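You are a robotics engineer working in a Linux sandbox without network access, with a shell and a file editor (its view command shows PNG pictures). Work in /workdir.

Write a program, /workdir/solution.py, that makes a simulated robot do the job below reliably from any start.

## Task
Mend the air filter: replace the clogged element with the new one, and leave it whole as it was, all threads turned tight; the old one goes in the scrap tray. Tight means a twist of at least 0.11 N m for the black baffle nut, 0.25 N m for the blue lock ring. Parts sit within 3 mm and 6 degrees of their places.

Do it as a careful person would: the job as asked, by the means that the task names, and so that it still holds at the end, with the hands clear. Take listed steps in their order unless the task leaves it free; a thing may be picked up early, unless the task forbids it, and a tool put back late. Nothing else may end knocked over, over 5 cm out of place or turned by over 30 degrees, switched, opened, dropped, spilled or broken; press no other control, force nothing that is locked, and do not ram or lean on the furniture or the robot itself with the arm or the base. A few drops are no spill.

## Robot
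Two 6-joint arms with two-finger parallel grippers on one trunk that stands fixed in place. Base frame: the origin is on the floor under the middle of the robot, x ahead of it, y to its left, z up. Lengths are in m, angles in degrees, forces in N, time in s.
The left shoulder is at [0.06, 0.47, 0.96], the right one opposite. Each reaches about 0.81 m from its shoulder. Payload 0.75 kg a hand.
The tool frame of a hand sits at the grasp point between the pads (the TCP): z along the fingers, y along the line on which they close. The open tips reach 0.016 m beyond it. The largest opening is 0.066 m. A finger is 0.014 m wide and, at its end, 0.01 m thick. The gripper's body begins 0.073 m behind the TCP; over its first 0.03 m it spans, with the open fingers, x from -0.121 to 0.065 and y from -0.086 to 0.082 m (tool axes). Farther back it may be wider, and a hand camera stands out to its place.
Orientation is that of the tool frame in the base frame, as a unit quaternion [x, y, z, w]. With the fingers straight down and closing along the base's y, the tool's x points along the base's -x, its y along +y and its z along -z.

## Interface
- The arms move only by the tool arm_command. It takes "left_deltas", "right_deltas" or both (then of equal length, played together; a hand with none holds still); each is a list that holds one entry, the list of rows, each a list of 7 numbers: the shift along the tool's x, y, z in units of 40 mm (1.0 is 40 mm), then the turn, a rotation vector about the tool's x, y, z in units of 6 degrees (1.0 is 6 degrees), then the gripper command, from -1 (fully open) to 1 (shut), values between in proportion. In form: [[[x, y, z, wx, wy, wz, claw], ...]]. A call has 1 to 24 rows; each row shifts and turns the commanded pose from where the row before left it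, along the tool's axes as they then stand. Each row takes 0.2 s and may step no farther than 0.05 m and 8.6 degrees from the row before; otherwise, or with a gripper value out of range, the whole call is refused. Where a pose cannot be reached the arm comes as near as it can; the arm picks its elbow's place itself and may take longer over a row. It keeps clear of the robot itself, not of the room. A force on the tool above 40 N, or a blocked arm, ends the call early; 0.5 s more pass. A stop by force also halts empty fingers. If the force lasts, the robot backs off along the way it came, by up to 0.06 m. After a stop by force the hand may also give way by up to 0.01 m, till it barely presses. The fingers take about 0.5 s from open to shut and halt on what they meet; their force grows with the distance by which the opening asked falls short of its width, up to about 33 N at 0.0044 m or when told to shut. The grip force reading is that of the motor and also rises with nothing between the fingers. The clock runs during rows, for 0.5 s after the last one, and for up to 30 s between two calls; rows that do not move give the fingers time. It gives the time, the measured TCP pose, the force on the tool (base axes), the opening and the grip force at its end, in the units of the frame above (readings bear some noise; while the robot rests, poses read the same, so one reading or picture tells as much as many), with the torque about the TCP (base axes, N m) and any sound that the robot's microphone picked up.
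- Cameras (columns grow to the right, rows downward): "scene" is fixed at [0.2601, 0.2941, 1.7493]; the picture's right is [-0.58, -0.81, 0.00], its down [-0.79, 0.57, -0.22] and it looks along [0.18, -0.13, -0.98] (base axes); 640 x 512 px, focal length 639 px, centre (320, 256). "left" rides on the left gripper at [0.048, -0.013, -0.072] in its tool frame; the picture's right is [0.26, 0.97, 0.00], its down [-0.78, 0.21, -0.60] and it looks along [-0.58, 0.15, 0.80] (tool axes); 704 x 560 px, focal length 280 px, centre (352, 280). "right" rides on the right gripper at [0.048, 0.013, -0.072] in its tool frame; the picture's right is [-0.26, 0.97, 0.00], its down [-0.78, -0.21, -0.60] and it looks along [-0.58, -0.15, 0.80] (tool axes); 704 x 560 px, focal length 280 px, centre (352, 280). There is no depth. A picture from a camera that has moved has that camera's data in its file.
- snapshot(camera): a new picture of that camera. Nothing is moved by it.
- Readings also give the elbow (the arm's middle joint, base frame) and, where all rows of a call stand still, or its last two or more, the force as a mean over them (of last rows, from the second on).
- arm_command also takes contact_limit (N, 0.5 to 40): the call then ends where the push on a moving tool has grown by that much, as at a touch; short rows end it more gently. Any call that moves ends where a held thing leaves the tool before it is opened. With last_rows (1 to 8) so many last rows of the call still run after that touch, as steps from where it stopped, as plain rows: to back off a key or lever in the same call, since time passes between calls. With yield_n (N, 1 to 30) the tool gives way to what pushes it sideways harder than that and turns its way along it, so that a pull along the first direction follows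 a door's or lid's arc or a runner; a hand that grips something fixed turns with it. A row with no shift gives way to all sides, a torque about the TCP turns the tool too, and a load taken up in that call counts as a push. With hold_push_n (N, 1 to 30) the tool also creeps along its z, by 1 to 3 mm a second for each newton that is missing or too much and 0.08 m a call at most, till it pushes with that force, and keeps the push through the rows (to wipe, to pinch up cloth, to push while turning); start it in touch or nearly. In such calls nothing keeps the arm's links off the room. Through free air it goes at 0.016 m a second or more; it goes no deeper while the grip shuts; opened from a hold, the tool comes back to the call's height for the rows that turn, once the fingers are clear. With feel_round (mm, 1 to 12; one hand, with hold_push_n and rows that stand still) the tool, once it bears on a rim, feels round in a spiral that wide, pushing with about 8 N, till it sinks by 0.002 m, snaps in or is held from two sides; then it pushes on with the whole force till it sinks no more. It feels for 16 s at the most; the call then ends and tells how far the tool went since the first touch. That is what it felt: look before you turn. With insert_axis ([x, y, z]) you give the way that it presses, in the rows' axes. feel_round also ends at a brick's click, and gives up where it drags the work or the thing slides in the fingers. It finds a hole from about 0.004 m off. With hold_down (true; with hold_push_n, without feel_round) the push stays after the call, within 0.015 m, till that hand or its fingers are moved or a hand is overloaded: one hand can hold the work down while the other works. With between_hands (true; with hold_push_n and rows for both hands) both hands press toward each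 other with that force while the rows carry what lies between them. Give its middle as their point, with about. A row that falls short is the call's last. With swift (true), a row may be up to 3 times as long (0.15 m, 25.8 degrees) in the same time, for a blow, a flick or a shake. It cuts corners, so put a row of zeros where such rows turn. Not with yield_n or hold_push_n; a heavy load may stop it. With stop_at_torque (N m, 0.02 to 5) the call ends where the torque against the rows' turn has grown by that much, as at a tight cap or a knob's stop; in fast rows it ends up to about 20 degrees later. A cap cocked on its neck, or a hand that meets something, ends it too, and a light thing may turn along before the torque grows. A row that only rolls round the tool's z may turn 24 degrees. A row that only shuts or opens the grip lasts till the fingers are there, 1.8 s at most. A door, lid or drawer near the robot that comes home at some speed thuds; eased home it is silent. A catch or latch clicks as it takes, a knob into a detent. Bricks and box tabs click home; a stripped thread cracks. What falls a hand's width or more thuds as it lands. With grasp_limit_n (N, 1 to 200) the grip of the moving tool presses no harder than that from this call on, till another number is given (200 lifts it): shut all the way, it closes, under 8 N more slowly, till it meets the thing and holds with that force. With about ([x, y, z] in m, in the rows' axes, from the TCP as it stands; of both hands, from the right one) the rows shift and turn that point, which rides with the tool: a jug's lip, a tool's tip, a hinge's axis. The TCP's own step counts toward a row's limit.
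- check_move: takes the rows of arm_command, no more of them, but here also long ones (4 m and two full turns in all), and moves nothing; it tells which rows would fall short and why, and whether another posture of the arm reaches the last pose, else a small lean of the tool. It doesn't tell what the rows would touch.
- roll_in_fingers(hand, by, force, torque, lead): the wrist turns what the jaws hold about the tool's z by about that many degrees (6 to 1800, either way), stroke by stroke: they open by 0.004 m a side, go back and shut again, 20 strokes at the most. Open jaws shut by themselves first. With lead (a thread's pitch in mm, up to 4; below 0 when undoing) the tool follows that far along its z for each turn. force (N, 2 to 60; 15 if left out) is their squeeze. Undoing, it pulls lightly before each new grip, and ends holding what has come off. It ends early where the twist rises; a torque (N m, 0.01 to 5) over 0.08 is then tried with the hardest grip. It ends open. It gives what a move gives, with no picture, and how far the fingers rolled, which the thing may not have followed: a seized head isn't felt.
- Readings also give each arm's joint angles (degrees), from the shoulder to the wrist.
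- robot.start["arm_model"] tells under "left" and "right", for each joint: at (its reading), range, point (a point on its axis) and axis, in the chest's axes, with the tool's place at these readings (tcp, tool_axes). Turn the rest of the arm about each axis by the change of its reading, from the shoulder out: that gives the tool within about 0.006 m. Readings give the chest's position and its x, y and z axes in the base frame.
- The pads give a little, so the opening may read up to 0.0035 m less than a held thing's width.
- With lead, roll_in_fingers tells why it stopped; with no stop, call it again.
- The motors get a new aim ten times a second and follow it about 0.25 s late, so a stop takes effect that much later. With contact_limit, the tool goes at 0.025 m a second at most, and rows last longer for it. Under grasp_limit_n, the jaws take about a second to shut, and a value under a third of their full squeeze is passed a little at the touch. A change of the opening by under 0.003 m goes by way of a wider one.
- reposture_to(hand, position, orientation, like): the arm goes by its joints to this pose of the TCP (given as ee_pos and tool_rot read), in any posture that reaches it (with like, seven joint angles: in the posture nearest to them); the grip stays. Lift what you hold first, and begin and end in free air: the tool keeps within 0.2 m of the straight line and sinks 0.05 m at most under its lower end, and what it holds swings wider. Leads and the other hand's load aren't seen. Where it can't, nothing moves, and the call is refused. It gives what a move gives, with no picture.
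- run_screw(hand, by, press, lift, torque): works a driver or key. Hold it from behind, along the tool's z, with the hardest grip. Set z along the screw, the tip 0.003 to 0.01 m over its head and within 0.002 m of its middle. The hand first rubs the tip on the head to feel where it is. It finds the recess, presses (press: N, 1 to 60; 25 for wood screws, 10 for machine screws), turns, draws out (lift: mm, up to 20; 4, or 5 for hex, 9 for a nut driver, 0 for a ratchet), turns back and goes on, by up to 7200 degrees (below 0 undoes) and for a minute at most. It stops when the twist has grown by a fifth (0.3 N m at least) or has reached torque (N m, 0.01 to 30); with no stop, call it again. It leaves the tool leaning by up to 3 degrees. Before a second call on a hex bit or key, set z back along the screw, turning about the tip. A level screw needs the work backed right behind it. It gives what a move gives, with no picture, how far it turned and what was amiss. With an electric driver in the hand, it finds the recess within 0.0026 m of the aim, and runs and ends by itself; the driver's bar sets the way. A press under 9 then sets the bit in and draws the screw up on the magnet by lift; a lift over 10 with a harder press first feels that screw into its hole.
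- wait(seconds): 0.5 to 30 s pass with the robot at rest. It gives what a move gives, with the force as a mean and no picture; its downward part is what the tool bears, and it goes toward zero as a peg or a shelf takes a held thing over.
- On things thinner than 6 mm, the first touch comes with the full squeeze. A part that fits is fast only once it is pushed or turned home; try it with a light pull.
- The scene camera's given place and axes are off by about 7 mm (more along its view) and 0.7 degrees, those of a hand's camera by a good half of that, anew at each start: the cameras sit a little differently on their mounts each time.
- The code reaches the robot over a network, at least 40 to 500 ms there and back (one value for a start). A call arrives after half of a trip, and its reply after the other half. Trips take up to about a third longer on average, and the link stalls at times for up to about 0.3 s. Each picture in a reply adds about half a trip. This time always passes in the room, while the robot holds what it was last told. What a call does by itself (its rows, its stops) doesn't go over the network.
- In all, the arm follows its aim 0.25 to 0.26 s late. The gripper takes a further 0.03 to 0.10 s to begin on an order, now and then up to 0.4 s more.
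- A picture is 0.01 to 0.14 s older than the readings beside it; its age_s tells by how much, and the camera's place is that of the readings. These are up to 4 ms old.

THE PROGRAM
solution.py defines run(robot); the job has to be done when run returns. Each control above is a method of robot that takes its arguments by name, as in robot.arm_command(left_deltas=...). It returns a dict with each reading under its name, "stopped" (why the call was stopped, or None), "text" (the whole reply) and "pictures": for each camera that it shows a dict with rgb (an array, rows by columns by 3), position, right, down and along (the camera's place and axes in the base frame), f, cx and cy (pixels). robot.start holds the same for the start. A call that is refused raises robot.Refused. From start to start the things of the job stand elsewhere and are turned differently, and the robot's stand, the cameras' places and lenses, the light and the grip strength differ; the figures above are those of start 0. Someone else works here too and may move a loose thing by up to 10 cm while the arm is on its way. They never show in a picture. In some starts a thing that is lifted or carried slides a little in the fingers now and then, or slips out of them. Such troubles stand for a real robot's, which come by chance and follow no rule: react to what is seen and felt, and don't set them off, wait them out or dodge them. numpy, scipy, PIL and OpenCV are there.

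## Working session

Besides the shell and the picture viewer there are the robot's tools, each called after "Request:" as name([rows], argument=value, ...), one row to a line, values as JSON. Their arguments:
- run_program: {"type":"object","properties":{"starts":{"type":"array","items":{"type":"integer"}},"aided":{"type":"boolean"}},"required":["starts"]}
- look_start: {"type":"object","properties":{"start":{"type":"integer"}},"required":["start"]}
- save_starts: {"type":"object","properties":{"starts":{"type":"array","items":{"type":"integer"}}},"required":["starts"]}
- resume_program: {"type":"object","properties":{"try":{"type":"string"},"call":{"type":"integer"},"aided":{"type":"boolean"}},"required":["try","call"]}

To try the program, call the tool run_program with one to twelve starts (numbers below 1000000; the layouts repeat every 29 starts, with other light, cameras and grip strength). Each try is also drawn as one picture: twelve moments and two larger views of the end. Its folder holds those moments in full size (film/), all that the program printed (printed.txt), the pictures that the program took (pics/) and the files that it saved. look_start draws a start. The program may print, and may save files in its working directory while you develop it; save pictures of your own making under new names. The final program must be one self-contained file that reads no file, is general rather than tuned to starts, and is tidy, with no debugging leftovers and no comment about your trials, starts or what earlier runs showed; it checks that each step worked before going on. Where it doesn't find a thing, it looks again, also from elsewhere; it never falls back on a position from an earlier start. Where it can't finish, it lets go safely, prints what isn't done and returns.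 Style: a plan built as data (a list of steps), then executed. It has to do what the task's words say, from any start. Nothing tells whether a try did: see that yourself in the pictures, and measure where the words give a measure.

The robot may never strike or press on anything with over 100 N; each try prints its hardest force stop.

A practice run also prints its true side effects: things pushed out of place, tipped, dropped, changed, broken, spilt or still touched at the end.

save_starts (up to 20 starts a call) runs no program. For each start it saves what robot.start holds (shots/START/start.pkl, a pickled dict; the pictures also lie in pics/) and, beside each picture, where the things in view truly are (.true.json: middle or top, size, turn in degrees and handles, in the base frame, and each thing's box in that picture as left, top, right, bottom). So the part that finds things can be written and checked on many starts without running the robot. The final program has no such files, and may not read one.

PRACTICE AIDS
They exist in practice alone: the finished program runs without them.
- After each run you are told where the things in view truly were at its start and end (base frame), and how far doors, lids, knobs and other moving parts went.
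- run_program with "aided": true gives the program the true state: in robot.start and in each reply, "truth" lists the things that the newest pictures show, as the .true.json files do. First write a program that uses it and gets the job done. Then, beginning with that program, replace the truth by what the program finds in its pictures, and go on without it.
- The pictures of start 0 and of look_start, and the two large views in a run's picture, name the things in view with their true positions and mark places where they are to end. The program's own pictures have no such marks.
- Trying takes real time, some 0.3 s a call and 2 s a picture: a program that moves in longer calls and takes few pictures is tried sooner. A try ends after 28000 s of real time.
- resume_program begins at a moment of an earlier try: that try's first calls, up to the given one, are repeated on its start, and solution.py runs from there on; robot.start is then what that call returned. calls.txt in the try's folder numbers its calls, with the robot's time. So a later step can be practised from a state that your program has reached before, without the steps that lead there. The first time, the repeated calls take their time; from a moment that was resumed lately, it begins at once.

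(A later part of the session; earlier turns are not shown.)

```bash
cd /workdir; ls; wc -l src/*.py dev/*.py; ls -d */025* 025* 2>/dev/null; ls -d tries/* runs/* 2>/dev/null | tail -12
```

```text
dev
pics
runs
shots
solution.py
src
start0
    90 src/a_geo.py
   379 src/b_vis.py
   253 src/c_arm.py
   111 src/d_bench.py
   554 src/e_job.py
    46 src/f_run.py
     4 dev/crop.py
   103 dev/dbg.py
    20 dev/e1.py
    30 dev/e2.py
    44 dev/e3.py
    25 dev/e4.py
    56 dev/e5.py
    11 dev/ed.py
    50 dev/lib.py
    41 dev/lib0.py
    11 dev/mont.py
    15 dev/show.py
    16 dev/sum.py
    15 dev/t1.py
    31 dev/t2.py
    30 dev/t3.py
    32 dev/t4.py
    50 dev/t5.py
    11 dev/t6.py
    20 dev/t7.py
    13 dev/v0.py
   126 dev/v1.py
     1 dev/x0.py
     2 dev/x1.py
    14 dev/x2.py
    22 dev/x3.py
    42 dev/x4.py
    66 dev/x5.py
    33 dev/xd.py
  2367 total
runs/025_start1
runs/025_start12
runs/025_start123
runs/025_start127
runs/025_start129
runs/025_start14
runs/025_start2
runs/025_start3
runs/024_start129
runs/024_start131
runs/024_start132
runs/024_start133
runs/025_start1
runs/025_start12
runs/025_start123
runs/025_start127
runs/025_start129
runs/025_start14
runs/025_start2
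runs/025_start3
```

```bash
cd /workdir; cat src/a_geo.py src/b_vis.py
```

```text
import math
from dataclasses import dataclass

import cv2
import numpy as np
from scipy import ndimage
from scipy.spatial.transform import Rotation

inv = np.linalg.inv
norm = np.linalg.norm
UP = np.array([0.0, 0.0, 1.0])
JOINTS = [0, 1, 3, 4, 5, 6]      # the third of the seven readings is a dummy
TIP = 0.016                      # the fingertips reach this far beyond the TCP
OPEN = 0.066
TRUNK_FRONT = 0.17               # the robot's own body reaches this far ahead
BENCH_HEIGHTS = np.arange(0.68, 0.81, 0.03)      # the levels at which the filter is sought
RING_SEAT = 0.0494
BENCH_GREEN = np.array([108, 137, 116], np.float32)


class Trouble(Exception):
    """A step did not work out."""


# ---------------------------------------------------------------- geometry

def frame(rotation=None, origin=(0, 0, 0)):
    pose = np.eye(4)
    pose[:3, 3] = origin
    if rotation is not None:
        pose[:3, :3] = rotation
    return pose


def turned(vector):
    """Rotation matrix of a rotation vector in degrees."""
    return cv2.Rodrigues(np.radians(np.asarray(vector, float)))[0]


def turn_of(matrix):
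    return Rotation.from_matrix(matrix).as_rotvec(degrees=True)


def apply(pose, points):
    return np.asarray(points) @ pose[:3, :3].T + pose[:3, 3]


def unit(vector):
    return vector / np.maximum(norm(vector, axis=-1, keepdims=True), 1e-12)


def wrap(degrees):
    return (degrees + 180) % 360 - 180


def standing(position, yaw=0.0):
    return frame(turned((0, 0, yaw)), position)


def pointing_down(position, yaw):
    """Tool pose with the fingers straight down; at yaw 0 they close along y."""
    return frame(turned((0, 0, yaw)) @ np.diag([-1.0, 1.0, -1.0]), position)


def yaw_of(tool):
    return math.degrees(math.atan2(-tool[0, 1], tool[1, 1]))


def tilt_of(pose):
    return math.degrees(math.acos(np.clip(pose[2, 2], -1, 1)))


def raised(pose, height):
    return frame(origin=height * UP) @ pose


def tipped(pose, vector):
    """The pose turned about its own origin by a rotation vector in the outer axes."""
    return frame(turned(vector) @ pose[:3, :3], pose[:3, 3])


def difference(a, b):
    """Shift (m) and turn (rad) that take pose a to pose b, in a's axes."""
    step = inv(a) @ b
    return np.r_[step[:3, 3], np.radians(turn_of(step[:3, :3]))]


def moved(pose, step):
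    return pose @ frame(turned(np.degrees(step[3:])), step[:3])


# ---------------------------------------------------------------- pictures

def is_bench(rgb):
    red, green, blue = cv2.split(cv2.blur(rgb, (3, 3)))
    level = (red + green + blue) / 3 + 10
    return (green - (red + blue) / 2 > 0.1 * level) & (green - red > 0.09 * level) & (level > 45)


class View:
    """A picture, balanced on the bench's green, with its camera's pose.

    channel holds the images in which edges are sought, colour the masks by which things are spotted.
    """

    def __init__(self, picture):
        self.rgb = np.asarray(picture["rgb"])
        self.f, self.centre = picture["f"], np.array([picture["cx"], picture["cy"]])
        axes = np.stack([picture["right"], picture["down"], picture["along"]], 1)
        self.pose = frame(Rotation.from_matrix(axes).as_matrix(), picture["position"])
        self.blind = np.zeros(self.rgb.shape[:2], bool)
        rgb = self.rgb.astype(np.float32)
        bench = is_bench(rgb)
        if bench.mean() > 0.02:
            rgb *= BENCH_GREEN / np.median(rgb[bench], 0)
            bench = is_bench(rgb)
        red, green, blue = cv2.split(rgb)
        light = (red + green + blue) / 3
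        share = 110 / (light + 10)
        self.channel = {
            "any": rgb * 0.6,
            "dark": -light,
            "grey": ((red + blue) / 2 - green) * share,
            "blue": (blue - (red + green) / 2) * share,
            "yellow": (np.minimum(red, green) - blue) * share,
        }
        neutral = ~bench & (abs(red - blue) * share < 22)
        masks = {
            "green": bench,
            "white": neutral & (light > 110),
            "black": neutral & (light < 85),
            "brown": ((red - green) * share > 14) & (light < 100) & (self.channel["yellow"] < 48),
            "blue": self.channel["blue"] > 25,
            "yellow": self.channel["yellow"] > 48,
        }
        self.colour = {name: mask.astype(np.float32) for name, mask in masks.items()}

    def pixels(self, points):
        """Pixels of points given in the camera's frame."""
        return self.centre + self.f * points[..., :2] / np.maximum(points[..., 2:], 1e-3)

    def project(self, points):
        return self.pixels(apply(inv(self.pose), points))

    def on_level(self, pixel, height):
        """Where the ray through a pixel meets the level plane at that height."""
        ray = self.pose[:3, :3] @ np.r_[(np.asarray(pixel) - self.centre) / self.f, 1]
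        return self.pose[:3, 3] + ray * (height - self.pose[2, 3]) / min(ray[2], -1e-3)

    def sees(self, pixels):
        rows, columns = self.blind.shape
        u, v = pixels[..., 0], pixels[..., 1]
        inside = (u > 3) & (v > 3) & (u < columns - 3) & (v < rows - 3)
        return inside & ~self.blind[np.clip(v, 0, rows - 1).astype(int), np.clip(u, 0, columns - 1).astype(int)]

    def sample(self, image, pixels):
        flat = (pixels.reshape(len(pixels), -1, 2) - 0.5).astype(np.float32)
        values = cv2.remap(image, flat[..., 0], flat[..., 1], cv2.INTER_LINEAR, borderMode=cv2.BORDER_REPLICATE)
        return values.reshape(pixels.shape[:-1] + image.shape[2:])


# An outline is (points, tangents, outward directions). A model maps the camera's place, in the
# thing's own frame, to a list of (channel, outline); the channel falls off in the outward direction.

def segment(start, end, outward, count):
    start, end = np.array(start, float), np.array(end, float)
    along = (np.arange(count)[:, None] + 0.5) / count
    return start + along * (end - start), np.tile(unit(end - start), (count, 1)), np.tile(outward, (count, 1)) * 1.0


def circle(radius, height, count):
    angle = np.arange(count) * 2 * np.pi / count
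    out = np.stack([np.cos(angle), np.sin(angle), 0 * angle], 1)
    return out * radius + height * UP, np.cross(UP, out), out


def joined(*outlines):
    return tuple(np.concatenate(column) for column in zip(*outlines))


def where(outline, keep):
    return tuple(column[keep] for column in outline)


def facing(outline, eye):
    return ((eye - outline[0]) * outline[2]).sum(1) > 0


def cylinder(eye, radius, low, high, count):
    """The silhouette of a cylinder that stands on the z axis."""
    pieces = []
    for height, sign in ((low, -1), (high, 1)):
        rim = circle(radius, height, count)
        points, tangents, outward = where(rim, facing(rim, eye) != (sign * (eye[2] - height) > 0))
        pieces.append((points, tangents, unit(outward + sign * UP)))
    if norm(eye[:2]) > 1.2 * radius:
        for sign in (-1, 1):
            angle = math.atan2(eye[1], eye[0]) + sign * math.acos(radius / norm(eye[:2]))
            out = np.array([math.cos(angle), math.sin(angle), 0])
            pieces.append(segment(out * radius + low * UP, out * radius + high * UP, out,
                                  math.ceil(count * (high - low) / (10 * radius))))
    return joined(*pieces)


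def visible(eye, outline, columns, beyond=0.0):
    """The part of an outline that no column (radius, low, high) hides; with beyond 1, nor backs."""
    points = outline[0]
    hidden = np.zeros(len(points), bool)
    ray = eye - points
    rise = np.where(abs(ray[:, 2]) < 1e-6, 1e-6, ray[:, 2])
    nearest = -(points[:, :2] * ray[:, :2]).sum(1) / np.maximum((ray[:, :2] ** 2).sum(1), 1e-12)
    for radius, low, high in columns:
        first, last = np.sort(np.clip([(low - points[:, 2]) / rise, (high - points[:, 2]) / rise], -beyond, 1), 0)
        closest = points[:, :2] + np.clip(nearest, first, last)[:, None] * ray[:, :2]
        hidden |= (norm(closest, axis=1) < radius) & (last > first)
    return where(outline, ~hidden)


def silhouette(eye, columns, count):
    return joined(*[visible(eye, cylinder(eye, *column, count), [other for other in columns if other != column], 1.0)
                    for column in columns])


def find_edges(view, channel, pixels, normals, reach):
    """Offsets along the normals to the strongest nearby fall of a channel, and where one was found."""
    steps = np.arange(-reach - 1.5, reach + 1.51, 0.5)
    sideways = normals[:, ::-1] * (-1, 1)
    probes = (pixels[:, None, None] + steps[:, None, None] * normals[:, None, None]
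              + np.array([-1, 0, 1])[:, None] * sideways[:, None, None])
    profile = view.sample(view.channel[channel], probes).mean(2)
    fall, steps = profile[:, :-4] - profile[:, 4:], steps[2:-2]
    if channel == "any":
        fall = np.sqrt(8 * norm(fall, axis=2))
    peak = (fall[:, 1:-1] >= fall[:, :-2]) & (fall[:, 1:-1] > fall[:, 2:])
    score = np.where(peak, (fall * np.exp(-0.5 * (steps / (0.8 * reach + 1)) ** 2))[:, 1:-1], -1e9)
    row, best = np.arange(len(pixels)), score.argmax(1) + 1
    before, top, after = fall[row, best - 1], fall[row, best], fall[row, best + 1]
    offset = steps[best] + 0.25 * (before - after) / np.minimum(before - 2 * top + after, -1e-6)
    return offset, peak[row, best - 1] & (top > 5)


def outline_in(view, relative, outline):
    """The pixels and outward normals of an outline's part that the view shows, and its points."""
    points, tangents, outward = outline
    pixels = view.pixels(apply(relative, points))
    normals = unit(view.pixels(apply(relative, points + 1e-4 * tangents)) - pixels)[:, ::-1] * (1, -1)
    normals *= np.sign(((view.pixels(apply(relative, points + 1e-4 * outward)) - pixels) * normals).sum(1))[:, None]
    keep = view.sees(pixels)
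    return pixels[keep], normals[keep], points[keep]


class Fit:
    """The pose at which a model's outlines lie on a picture's edges.

    spread is how far (m, m, m, rad, rad, rad in the thing's own axes) the pose may lie from the
    guess; support is the share of the outline in view that was found, count its number of points.
    """

    def __init__(self, view, model, guess, spread, reaches=(6, 4, 2.5, 2)):
        camera = inv(view.pose)
        prior = np.diag((0.4 / np.asarray(spread, float)) ** 2)
        self.pose, self.support, self.count, self.information = guess, 0.0, 0, np.zeros((6, 6))
        for reach in reaches:
            relative, found, shown = camera @ self.pose, [], 0
            for channel, outline in model(inv(relative)[:3, 3]):
                pixels, normals, points = outline_in(view, relative, outline)
                if len(pixels):
                    offset, good = find_edges(view, channel, pixels, normals, reach)
                    found.append(where((points, pixels + offset[:, None] * normals, normals), good))
                    shown += len(pixels)
            if not found:
                return
            points, edges, normals = joined(*found)
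            for turn in range(5):
                relative = camera @ self.pose
                seen = apply(relative, points)
                miss = ((view.pixels(seen) - edges) * normals).sum(1)
                depth = np.maximum(seen[:, 2:], 1e-3)
                slope = view.f / depth * np.c_[normals, -(normals * seen[:, :2] / depth).sum(1)] @ relative[:3, :3]
                jacobian = np.c_[slope, np.cross(points, slope)]
                weight = (1 + (miss / max(0.6, 0.6 * reach * 0.6 ** turn)) ** 2) ** -2
                self.information = jacobian.T @ (jacobian * weight[:, None])
                pull = jacobian.T @ (weight * miss) + prior @ difference(guess, self.pose)
                self.pose = moved(self.pose, -np.linalg.solve(self.information + prior, pull))
            self.dbg = points, edges, normals, miss
            self.count = int((abs(miss) < np.maximum(1.0, 0.0005 * view.f / depth[:, 0])).sum())
            self.support = self.count / shown


def sweep(view, model, guess, span, step, yaws=(0,), band=0.003):
    """The level shift and turn of a guess at which the model's outlines show the most contrast."""
    line = np.arange(-span, span + 1e-9, step)
    shifts = np.array([(x, y, 0) for x in line for y in line])
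    blur = max(0.6, 0.4 * step * view.f / norm(guess[:3, 3] - view.pose[:3, 3]))
    smooth, best = {}, (-np.inf, guess)
    for yaw in yaws:
        pose = frame(turned((0, 0, yaw)) @ guess[:3, :3], guess[:3, 3])
        score = np.zeros(len(shifts))
        for channel, outline in model(apply(inv(pose), view.pose[:3, 3])):
            points, _, outward = where(outline, slice(None, None, 3))
            if len(points) == 0 or channel == "any":
                continue
            if channel not in smooth:
                smooth[channel] = cv2.GaussianBlur(view.channel[channel], (0, 0), blur)
            inner, outer = (view.project(apply(pose, points + sign * band * outward) + shifts[:, None])
                            for sign in (-1, 1))
            contrast = view.sample(smooth[channel], inner) - view.sample(smooth[channel], outer)
            score += (np.clip(contrast, -20, 20) * view.sees(outer) * view.sees(inner)).sum(1)
        if score.max() > best[0]:
            best = score.max(), frame(origin=shifts[score.argmax()]) @ pose
    return best[1]


# ---------------------------------------------------------------- shapes

def finger_model(opening):
    """The three straight edges of each finger's silhouette, in the tool frame."""
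    lines = []
    for side in (-1, 1):
        heel = np.array([-0.0022, side * opening / 2, TIP])
        back = np.array([-0.362, side * 0.1, -1])
        shoulder = np.array([0.0077, side * (opening / 2 + 0.0019), TIP])
        ridge = np.array([0.198, side * 0.44, -1])
        lines += [segment(heel + (0.0015, 0, 0), heel + (0.0088, 0, 0), (0, 0, 1), 14),
                  segment(heel + 0.002 * back, heel + 0.04 * back, (-1, 0, 0), 40),
                  segment(shoulder + 0.003 * ridge, shoulder + 0.02 * ridge, (1, 0, 0), 30)]
    return lambda eye: [("dark", joined(*lines))]


def finger_hulls(opening):
    """Convex pieces, in the tool frame, that enclose what a hand's camera sees of its fingers."""
    pieces = []
    for side in (-1, 1):
        corners = [(-0.0022, 0, TIP), (0.0081, 0, TIP), (0.0081, 0.002, TIP), (-0.0022, 0.002, TIP),
                   (-0.024, 0.006, -0.044), (0.02, 0.006, -0.044), (0.02, 0.029, -0.044), (-0.024, 0.029, -0.044)]
        pieces.append(np.array([(x, side * (opening / 2 + y), z) for x, y, z in corners]))
    return pieces


def base_model(columns):
    """The filter's plate and bolts, z up from the bench; columns are what stands on its axis."""
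    corners = [(0.05, -0.07), (0.05, 0.07), (-0.05, 0.07), (-0.05, -0.07)]
    outward = [(1, 0, 0), (0, 1, 0), (-1, 0, 0), (0, -1, 0)]
    plate = joined(*[segment((*corners[k], 0.008), (*corners[(k + 1) % 4], 0.008), outward[k], 40) for k in range(4)])
    columns = [(0.041, 0, 0.048), (0.027, 0.04, 0.061), *columns]

    def model(eye):
        bolts = []
        for place in ((x, y, 0) for x in (-0.039, 0.039) for y in (-0.059, 0.059)):
            points, tangents, out = cylinder(eye - place, 0.0048, 0.0093, 0.0132, 20)
            bolts.append((points + place, tangents, out))
        return [("grey", visible(eye, plate, columns)), ("dark", visible(eye, joined(*bolts), columns))]
    return model


def hand_points(opening):
    """Points, in the tool frame, on the parts of a hand that could meet something."""
    points = [(x, y, -0.073) for x in np.linspace(-0.121, 0.065, 11) for y in (-0.03, 0, 0.03)]
    points += [(x, y, -0.073) for x in (-0.035, 0, 0.035) for y in np.linspace(-0.086, 0.086, 9)]
    for back in (0, 0.015, 0.03, 0.045, 0.06):
        points += [(x * (0.007 + 0.25 * back), side * (opening / 2 + y), TIP - back)
                   for x in (-1, 1) for y in (0, 0.008 + 0.4 * back) for side in (-1, 1)]
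    return np.array(points)


# Round things are stacks of columns (radius, low, high), z up from the middle of the underside.
ELEMENT = [(0.01245, 0.0, 0.0297)]
NUT = [(0.0138, 0.0, 0.0035), (0.0112, 0.0035, 0.0152)]
RING = [(0.0293, 0.0, 0.0166)]
BOWL = [(0.0185, 0.0166, 0.066)]
DRAIN = [(0.0047, 0.068, 0.078), (0.0033, 0.078, 0.0805)]


def element_model(eye, channel="grey"):
    radius, low, high = ELEMENT[0]
    parts = [(channel, silhouette(eye, ELEMENT, 64))]
    for end, sign in ((low, -1), (high, 1)):
        if sign * (eye[2] - end) > 0.3 * norm(eye[:2]):
            rim = circle(radius, end, 64)
            parts.append(("any", joined(where(rim, facing(rim, eye)), circle(0.0072, end, 48))))
    return parts


def close_element_model(eye):
    return element_model(eye, "any")


def nut_model(eye):
    parts = [("dark", silhouette(eye, NUT, 64))]
    if eye[2] > 0.5 * norm(eye[:2]):
        parts.append(("dark", circle(0.0033, NUT[1][2], 16)))
    return parts


def ring_model(eye):
    parts = [("blue", visible(eye, silhouette(eye, RING, 96), [(0.021, 0.0176, 0.07)] + DRAIN))]
    if eye[2] > 0.5 * norm(eye[:2]):
        lip = circle(0.0192, RING[0][2], 48)
        points, tangents, outward = where(lip, facing(lip, eye))
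        parts.append(("blue", (points, tangents, -outward)))
    return parts


def bowl_model(eye):
    return ring_model(eye) + [("yellow", silhouette(eye, DRAIN, 24))]


@dataclass(eq=False)
class Part:
    """A loose round part. Heights are those of its underside."""

    name: str
    colour: str
    columns: list
    model: object            # its outlines against the bench ...
    close_model: object      # ... and in the fingers or on the filter
    grip_height: float       # of the TCP above its underside
    width: float             # between the pads
    lying_tilt: float
    rest: float              # its height when set on the filter
    leeway: float            # how much higher it may seem when it sits there
    sink: float = 0.0        # how much farther the hand goes down once it rests
    reversible: bool = False
    pose: object = None      # where it was last seen
    turn: float = 0.0        # how far carrying it has turned it
    lost: bool = False

    def __post_init__(self):
        self.radius, self.height = self.columns[0][0], self.columns[-1][2]
        self.points = np.concatenate([circle(radius, z, 16)[0] for radius, *ends in self.columns for z in ends])
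        self.waist = np.mean(max((ends for _, *ends in self.columns), key=np.ptp)) * UP
        self.gape = min(OPEN, self.width + 0.024)

    def resting(self, tilt):
        """Its pose on the bench, tipped by this much towards x, with its middle over the origin."""
        pose = frame(turned((0, tilt, 0)))
        points = apply(pose, self.points)
        pose[:3, 3] = -apply(pose, (0, 0, self.columns[0][2] / 2))[0], 0, -points[:, 2].min()
        return pose

    def lit_points(self, pose):
        """Points on the faces that are turned upward at this pose."""
        radius, low, high = self.columns[0]
        side, _, outward = joined(*[circle(0.95 * radius, z, 24) for z in np.linspace(low, high, 5)[1:4]])
        faces = [circle(0.8 * radius, z, 24)[0] for z, sign in ((low, -1), (high, 1)) if sign * pose[2, 2] > 0.7]
        return apply(pose, np.concatenate(faces + [side[outward @ pose[2, :3] > 0.7]]))

    @property
    def on_filter(self):
        return self.pose is not None and norm(self.pose[:2, 3]) < 0.015 and self.pose[2, 3] > 0.04

    @property
    def sits(self):
        return norm(self.pose[:2, 3]) < 0.003 and -0.008 < self.pose[2, 3] - self.rest < self.leeway and tilt_of(self.pose) < 6


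@dataclass
class Thread:
    """How a part is screwed on."""

    name: str
    part: Part
    model: object
    grip_height: float
    width: float
    pitch: float
    seat: float              # the part's height when screwed home
    twist: float             # the wrist's reading that shows it tight, with a margin for friction
    gauged: bool = False     # whether seat is as the camera has seen it
```

```bash
cd /workdir; cat src/c_arm.py src/d_bench.py
```

```text
# ---------------------------------------------------------------- arms

class Arm:
    """One arm, steered in the bench frame: the origin lies on the bench under the filter's axis.

    The true joint angles are the readings plus offsets that are learnt from pictures of the filter's
    plate. Each joint trails its command by its sag plus its friction, so commands lead by as much.
    Waist and wrist are counted anticlockwise as seen from above.
    """

    FRICTION = np.array([0.15, 1.2, 0.28, 0.1, 0.1, 0.15])
    OFFSET_SPREAD = np.array([2.5, 0.6, 0.6, 5.0, 2.0, 4.0])

    def __init__(self, robot, name):
        self.robot, self.name = robot, name
        model, chest = robot.start["arm_model"][name], np.array(robot.start["chest position"])
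        axes = np.array(robot.start["chest axes"]).T
        self.home = frame(Rotation.from_matrix(axes @ np.array(model["tool_axes"]).T).as_matrix(),
                          axes @ model["tcp"] + chest)
        self.pivots = np.array(model["point"])[JOINTS] @ axes.T + chest
        self.axes = unit(np.array(model["axis"])[JOINTS] @ axes.T)
        self.signs = np.sign([self.axes[0, 2], 1, 1, 1, 1, -self.axes[5] @ self.home[:3, 2]])
        self.axes *= self.signs[:, None]
        self.pivots[5], self.axes[5] = self.home[:3, 3], -self.home[:3, 2]
        self.zero = np.array(model["at"])[JOINTS] * self.signs
        self.limits = np.sort(np.array(model["range"])[JOINTS] * self.signs[:, None])
        self.state = np.zeros(10)        # six joint offsets, then the bench frame's x, y, z and yaw
        self.covariance = np.diag(np.r_[self.OFFSET_SPREAD, 0.02, 0.02, 0.01, 5.0] ** 2)
        self.sag = np.array([0.0, -1.05, 0.6, 0.0, -0.6, 0.0])
        self.claw = -1.0
        self.load, self.hold = None, None        # the part in the fingers and its pose in the tool frame
        self.calibrated = self.placed = False
        self.read(robot.start)
        self.command = self.joints.copy()
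        self.last_look = self.joints.copy()
        self.mount = inv(self.forward(self.joints)[0]) @ View(robot.start["pictures"][name]).pose

    def forward(self, joints):
        """The tool's pose in the base frame at these joint angles, and its Jacobian (per radian)."""
        chain, axes, pivots = np.eye(4), [], []
        for axis, pivot, angle in zip(self.axes, self.pivots, joints - self.zero):
            axes.append(chain[:3, :3] @ axis)
            pivots.append(apply(chain, pivot))
            rotation = turned(axis * angle)
            chain = chain @ frame(rotation, pivot - rotation @ pivot)
        tool = chain @ self.home
        return tool, np.c_[np.cross(axes, tool[:3, 3] - np.array(pivots)), axes].T

    def tool_at(self, state):
        return inv(standing(state[6:9], state[9])) @ self.forward(self.joints + state[:6])[0]

    @property
    def tool(self):
        return self.tool_at(self.state)

    @property
    def bench(self):
        """The bench frame's pose in the base frame."""
        return standing(self.state[6:9], self.state[9])

    @property
    def shoulder(self):
        return apply(inv(self.bench), self.pivots[1])

    @property
    def slant(self):
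        """The angle between the carried part's axis and the fingers."""
        return math.degrees(math.atan2(self.hold[0, 2], -self.hold[2, 2]))

    def bearing(self, point):
        """The yaw at which the wrist stands in the middle of its range over this point."""
        return math.degrees(math.atan2(point[1] - self.shoulder[1], point[0] - self.shoulder[0]))

    def solve(self, tool, seed=None):
        """The joint readings at which the tool truly has this pose, or None."""
        if seed is None:
            bearing = self.bearing(tool[:3, 3])
            seed = np.array([bearing, 30, 70, 0, 80, wrap(yaw_of(tool) - bearing)])
        goal, joints = self.bench @ tool, seed + self.state[:6]
        for _ in range(25):
            now, jacobian = self.forward(joints)
            miss = np.r_[goal[:3, 3] - now[:3, 3], np.radians(turn_of(goal[:3, :3] @ now[:3, :3].T))]
            if abs(miss).max() < 1e-5:
                joints = joints - self.state[:6]
                margin = np.array([2, 4, 12, 2, 2, 2])
                inside = (joints > self.limits[:, 0] + margin) & (joints < self.limits[:, 1] - margin)
                return joints if inside.all() and joints[4] > 15 else None
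            step = np.degrees(np.linalg.solve(jacobian.T @ jacobian + 1e-6 * np.eye(6), jacobian.T @ miss))
            joints = joints + step / max(1, abs(step).max() / 20)
        return None

    def in_reach(self, tool):
        """This pose, leant outward as far as the arm needs to reach it."""
        across = np.cross(UP, unit((tool[:3, 3] - self.shoulder) * (1, 1, 0)))
        for lean in range(0, 61, 5):
            if self.solve(tipped(tool, -lean * across)) is not None:
                return tipped(tool, -lean * across)
        raise Trouble(f"the {self.name} hand cannot reach {np.round(tool[:3, 3], 3)}")

    def read(self, reply):
        """Take in a reply; the TCP's position refines the rounded joint angles."""
        self.reply = reply
        joints = np.array(reply[self.name + "_joint angles"])[JOINTS] * self.signs
        tool, jacobian = self.forward(joints)
        slope = np.radians(jacobian[:3])
        miss = np.array(reply[self.name + "_ee_pos"]) - tool[:3, 3]
        self.joints = joints + slope.T @ np.linalg.solve(slope @ slope.T + 0.005 ** 2 * np.eye(3), miss)
        self.opening = reply[self.name + "_opening"]
        return reply

    def play(self, commands, **options):
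        """Send joint commands as rows. Returns False if a stop asked for in options ended them."""
        rows, pose = [], self.forward(self.command)[0]
        for command in commands:
            target = self.forward(command)[0]
            step = difference(pose, target)
            turn = np.degrees(step[3:])
            rolls = norm(step[:3]) < 1e-6 and norm(turn[:2]) < 1e-4
            parts = max(1, math.ceil(norm(step[:3]) / 0.048), math.ceil(norm(turn) / (23.9 if rolls else 8.5)))
            for part in range(parts):
                shift = turned(-turn * part / parts) @ step[:3] / parts
                row = np.r_[shift / 0.04, turn / parts / 6, self.claw]
                rows.append([0.0 if abs(value) < 1e-7 else float(value) for value in row])
            pose = target
        self.command = commands[-1]
        for first in range(0, len(rows), 24):
            reply = self.read(self.robot.arm_command(**{self.name + "_deltas": [rows[first:first + 24]]}, **options))
            if reply["stopped"]:
                self.command = self.joints.copy()
            if self.load and self.opening < self.load.width - 0.008:
                part, self.load = self.load, None
                x, y, _ = self.tool[:3, 3]
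                part.pose, part.lost = standing((x, y, part.rest * (math.hypot(x, y) < 0.015))), True
                raise Trouble(f"the {part.name} slipped out of the fingers")
            if reply["stopped"] and "stop_at_torque" in options and "torque" in reply["stopped"]:
                return False
            if reply["stopped"]:
                raise Trouble(f"the {self.name} arm was stopped ({reply['stopped']})")
        return True

    def follow(self, path, learn):
        """Run through joint readings, each command leading by the sag and the friction, and end relaxed."""
        commands, last = [], self.joints
        lead = self.command - self.joints - self.sag
        for joints in path:
            way = np.where(abs(joints - last) > 0.03, np.sign(joints - last), 0)
            wanted = np.where(way != 0, way * self.FRICTION, np.clip(lead, -self.FRICTION, self.FRICTION))
            if abs(wanted - lead)[1] > 1 and abs(joints - last)[:5].max() < 3:
                commands.append(last + self.sag + lead + 0.85 * (wanted - lead))
            lead, last = wanted, joints
            commands.append(joints + self.sag + lead)
        self.play(commands + [commands[-1]] * 2 + [path[-1] + self.sag])
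        if learn:
            self.sag += 0.4 * np.clip(np.where(way != 0, path[-1] - self.joints, 0), -1, 1)

    def line(self, target, step):
        """Joint readings along the straight way to a pose."""
        start, path, joints = self.tool, [], self.joints
        end = self.solve(target)
        if end is None:
            raise Trouble(f"the {self.name} hand cannot reach {np.round(target[:3, 3], 3)}")
        roll = joints[0] + joints[5] - end[0] - end[5]
        rest = turn_of(target[:3, :3] @ (start[:3, :3] @ turned((0, 0, roll))).T)
        shift = target[:3, 3] - start[:3, 3]
        count = max(1, math.ceil(norm(shift) / step), math.ceil((abs(roll) + norm(rest)) / 7.5))
        for share in np.arange(1, count) / count:
            rotation = turned(rest * share) @ start[:3, :3] @ turned((0, 0, roll * share))
            joints = self.solve(frame(rotation, start[:3, 3] + shift * share), joints)
            if joints is None:
                return [self.joints + (end - self.joints) * k / count for k in range(1, count + 1)]
            path.append(joints)
        return path + [end]

    def move(self, target, step=0.03, within=None, learn=True):
        """Go straight to a pose; with within, correct until the TCP is that near. Returns the miss."""
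        for self.tries in range(7):
            self.follow(self.line(target, step), learn)
            miss = target[:3, 3] - self.tool[:3, 3]
            if within is None or (norm(miss[:2]) < within and abs(miss[2]) < 2 * within):
                break
        return miss

    def ease(self):
        """Stop pressing on whatever the hand bears on."""
        self.play([self.joints + self.sag])

    def roll(self, wrist, step=23.5, **options):
        """Turn the wrist alone to this reading; rising readings undo a thread."""
        end = np.r_[self.command[:5], wrist]
        count = max(1, math.ceil(abs(wrist - self.command[5]) / step))
        path = [self.command + (end - self.command) * k / count for k in range(1, count + 1)]
        return self.play(path + [end] * 2, **options)

    def twist(self):
        """The torque with which the wrist is turning a thread home."""
        return self.reply[self.name + "_ft_torque"][2]

    def open(self, opening=OPEN):
        self.load, self.claw = None, max(-1.0, 1 - 2 * opening / OPEN)
        self.play([self.command])

    def shut(self, force, width):
        """Shut the fingers on something this wide."""
        self.claw = 1.0
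        self.play([self.command], grasp_limit_n=force)
        if not -0.005 < self.opening - width < 0.0075:
            raise Trouble(f"the fingers shut to {self.opening:.4f} m instead of {width:.4f} m")

    def look(self):
        view = View(self.robot.snapshot(camera=self.name)["pictures"][self.name])
        view.pose = self.tool @ self.mount
        for piece in finger_hulls(self.opening):
            view.blind |= covered(view, apply(self.tool, piece)) > 0
        return view

    def find_mount(self):
        """Place the camera on the hand by where it sees the open fingers."""
        view = self.look()
        view.blind[:], view.pose = False, self.mount
        fit = Fit(view, finger_model(OPEN), np.eye(4), [0.005] * 3 + [0.008] * 3, (24, 16, 8, 4, 2.5, 2))
        if fit.support > 0.75:
            self.mount = inv(fit.pose) @ self.mount
        return fit.support > 0.75

    def place_by(self, view, model, guess=None):
        """Update the joint offsets and the bench frame from a view of the filter's base."""
        travel = abs(self.joints - self.last_look)[:5].max()
        covariance = self.covariance + np.diag(np.r_[np.full(6, 0.04 + 0.006 * travel), np.zeros(4)] ** 2)

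        def seen(state):
            return inv(self.tool_at(state) @ self.mount)

        expected = seen(self.state)
        slope = np.array([difference(expected, seen(self.state + 1e-4 * axis)) / 1e-4 for axis in np.eye(10)]).T
        doubt = np.sqrt(np.diag(slope @ covariance @ slope.T))
        if guess is None:
            guess = sweep(view, model, np.eye(4), 0.018, 0.003) if doubt[:2].max() > 0.003 else np.eye(4)
        reaches = (12, 8, 4, 2.5, 2) if doubt[:2].max() > 0.0015 else (6, 4, 2.5, 2)
        fit = Fit(view, model, guess, np.maximum(3 * doubt, [0.004] * 3 + [0.02] * 3), reaches)
        self.fit = fit
        if fit.support < 0.75 or fit.count < 70:
            return False
        noise = inv(fit.information / 0.5 ** 2 + np.eye(6)) + np.diag([1e-4] * 3 + [5e-4] * 3) ** 2
        gain = covariance @ slope.T @ inv(slope @ covariance @ slope.T + noise)
        measured, estimate = inv(view.pose) @ fit.pose, self.state
        for _ in range(3):
            estimate = self.state + gain @ (difference(seen(estimate), measured) + slope @ (estimate - self.state))
        self.jump = self.tool_at(estimate)[:3, 3] - self.tool[:3, 3]
        self.state, self.covariance = estimate, (np.eye(10) - gain @ slope) @ covariance
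        self.last_look = self.joints.copy()
        view.pose = self.tool @ self.mount
        return True

# ---------------------------------------------------------------- the bench

CELL = 0.004
PLATE = np.array([(x, y, z) for x in (-0.05, 0.05) for y in (-0.07, 0.07) for z in (0, 0.008)])
GRID = np.stack(np.meshgrid(np.arange(-0.4, 0.4, CELL), np.arange(-0.52, 0.52, CELL), [0.0], indexing="ij"), -1)[:, :, 0]


def from_above(view, colour, height):
    """A colour's mask on the grid, taken at a height over the bench, and which cells the view shows."""
    pixels = view.project(GRID + height * UP)
    seen = view.sees(pixels)
    return view.sample(view.colour[colour], pixels) * seen, seen


def covered(view, points):
    """The mask of what a convex thing covers in a view."""
    hull = cv2.convexHull(np.clip(view.project(points), -3000, 3000).astype(np.int32))
    return cv2.dilate(cv2.fillConvexPoly(np.zeros(view.blind.shape, np.float32), hull, 1), np.ones((7, 7), np.uint8))


def box_mean(image, size):
    return ndimage.uniform_filter(image, 2 * round(size / CELL / 2) + 1)


def find_filter(view, levels):
    """The best supported pose of the closed filter in a view, sought at these levels of the bench."""
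    base = base_model([(0.032, 0.04, 0.075), (0.022, 0.06, 0.135)])

    def model(eye):
        ring = [(channel, (points + RING_SEAT * UP, *rest)) for channel, (points, *rest) in ring_model(eye - RING_SEAT * UP)]
        return base(eye) + ring

    count, _, sizes, middles = cv2.connectedComponentsWithStats(cv2.dilate(np.uint8(view.colour["blue"]), np.ones((5, 5))))
    best = (0.0, None)
    for blob in sorted(range(1, count), key=lambda blob: -sizes[blob, 4])[:4]:
        for bench in levels:
            place = view.on_level(middles[blob], bench + 0.06) - 0.06 * UP
            across = sizes[blob, 2:4].max() * norm(place + 0.06 * UP - view.pose[:3, 3]) / view.f
            if 0.035 < across < 0.13:
                guess = sweep(view, model, standing(place), 0.016, 0.004, range(-90, 90, 10), 0.004)
                fit = Fit(view, model, guess, [0.02] * 3 + [0.08] * 3, (8, 5, 3, 2))
                if fit.count > 70 and tilt_of(fit.pose) < 12 and fit.support > best[0]:
                    best = fit.support, fit.pose
        if best[0] > 0.6:
            break
    return best


def find_tray(view):
    """The corners of the yellow tray, if the view shows most of it."""
    yellow, seen = from_above(view, "yellow", 0.024)
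    labels, count = ndimage.label(ndimage.binary_opening(yellow > 0.5, iterations=2))
    for label in range(1, count + 1):
        cells = GRID[labels == label][:, :2].astype(np.float32)
        box = cv2.minAreaRect(cells)
        if len(cells) * CELL ** 2 > 0.005 and 0.08 < min(box[1]) and 0.1 < max(box[1]) < 0.16:
            return np.c_[cv2.boxPoints(box), np.zeros(4)]
    return None


def share_of(view, colours, points):
    """Which share of these points shows one of the colours; 0 if few of them are in view."""
    pixels = view.project(points)
    pixels = pixels[view.sees(pixels)]
    if len(pixels) < 0.3 * len(points):
        return 0.0
    return sum(view.sample(view.colour[colour], pixels) for colour in colours).mean()


def fit_part(view, part, guess, span=0.012, yaws=(0,)):
    """How well, and at which pose near the guess, a view shows the part as it stands or lies."""
    model = part.model
    if guess[2, 3] > 0.04:
        model, span = part.close_model, 0.0
    if span:
        guess = sweep(view, model, guess, span, 0.002, yaws, 0.002)
    lying = abs(guess[2, 2]) < 0.7
    spread = [0.003, 0.004, 0.004, 0.2, 0.03, 1e-4] if lying else [0.004, 0.004, 0.003, 0.008, 0.008, 1e-4]
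    fit = Fit(view, model, guess, spread, (5, 3, 2, 2))
    if fit.count < 24 or share_of(view, [part.colour], part.lit_points(fit.pose)) < 0.5:
        return 0.0, guess
    return fit.support, fit.pose


def stands_free(view, points):
    """Whether a view shows bench, tray or the filter's plate round most of a thing."""
    inside = covered(view, points)
    around = (cv2.dilate(inside, np.ones((7, 7))) > inside) & ~view.blind
    ground = view.colour["green"] + view.colour["yellow"] + covered(view, PLATE) > 0
    return view.sees(view.project(points)).mean() > 0.5 and ground[around].mean() > 0.55


def search_part(view, part):
    """The best supported pose of a part anywhere on the bench, in whichever way it has come to rest."""
    mask, _ = from_above(view, part.colour, 0.75 * part.columns[0][2])
    if part.colour == "white":
        mask *= 1 - view.sample(covered(view, PLATE), view.project(GRID + 0.75 * part.height * UP))
    score = box_mean(mask, 1.6 * part.radius) - box_mean(mask, 5 * part.radius)
    peaks = (score > 0.15) & (score == ndimage.maximum_filter(score, 9)) & (norm(GRID, axis=-1) > 0.045)
    places = [place for place in GRID[peaks][np.argsort(-score[peaks])]
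              if norm(place) < 0.08 or share_of(view, ["green", "yellow"], place + circle(2.4 * part.radius, 0, 24)[0]) > 0.3]
    best = (0.0, None)
    for place in places[:6]:
        for tilt, yaws, handicap in ((0, (0,), 0), (180, (0,), 0.03), (part.lying_tilt, range(0, 360, 15), 0.03)):
            support, pose = fit_part(view, part, standing(place) @ part.resting(tilt), 0.016, yaws)
            points = apply(pose, part.points)
            rests = -0.008 < points[:, 2].min() < 0.016 and norm(points[:, :2], axis=1).min() > 0.03
            if support - handicap > best[0] and rests and stands_free(view, points):
                best = support - handicap, pose
    return best
```

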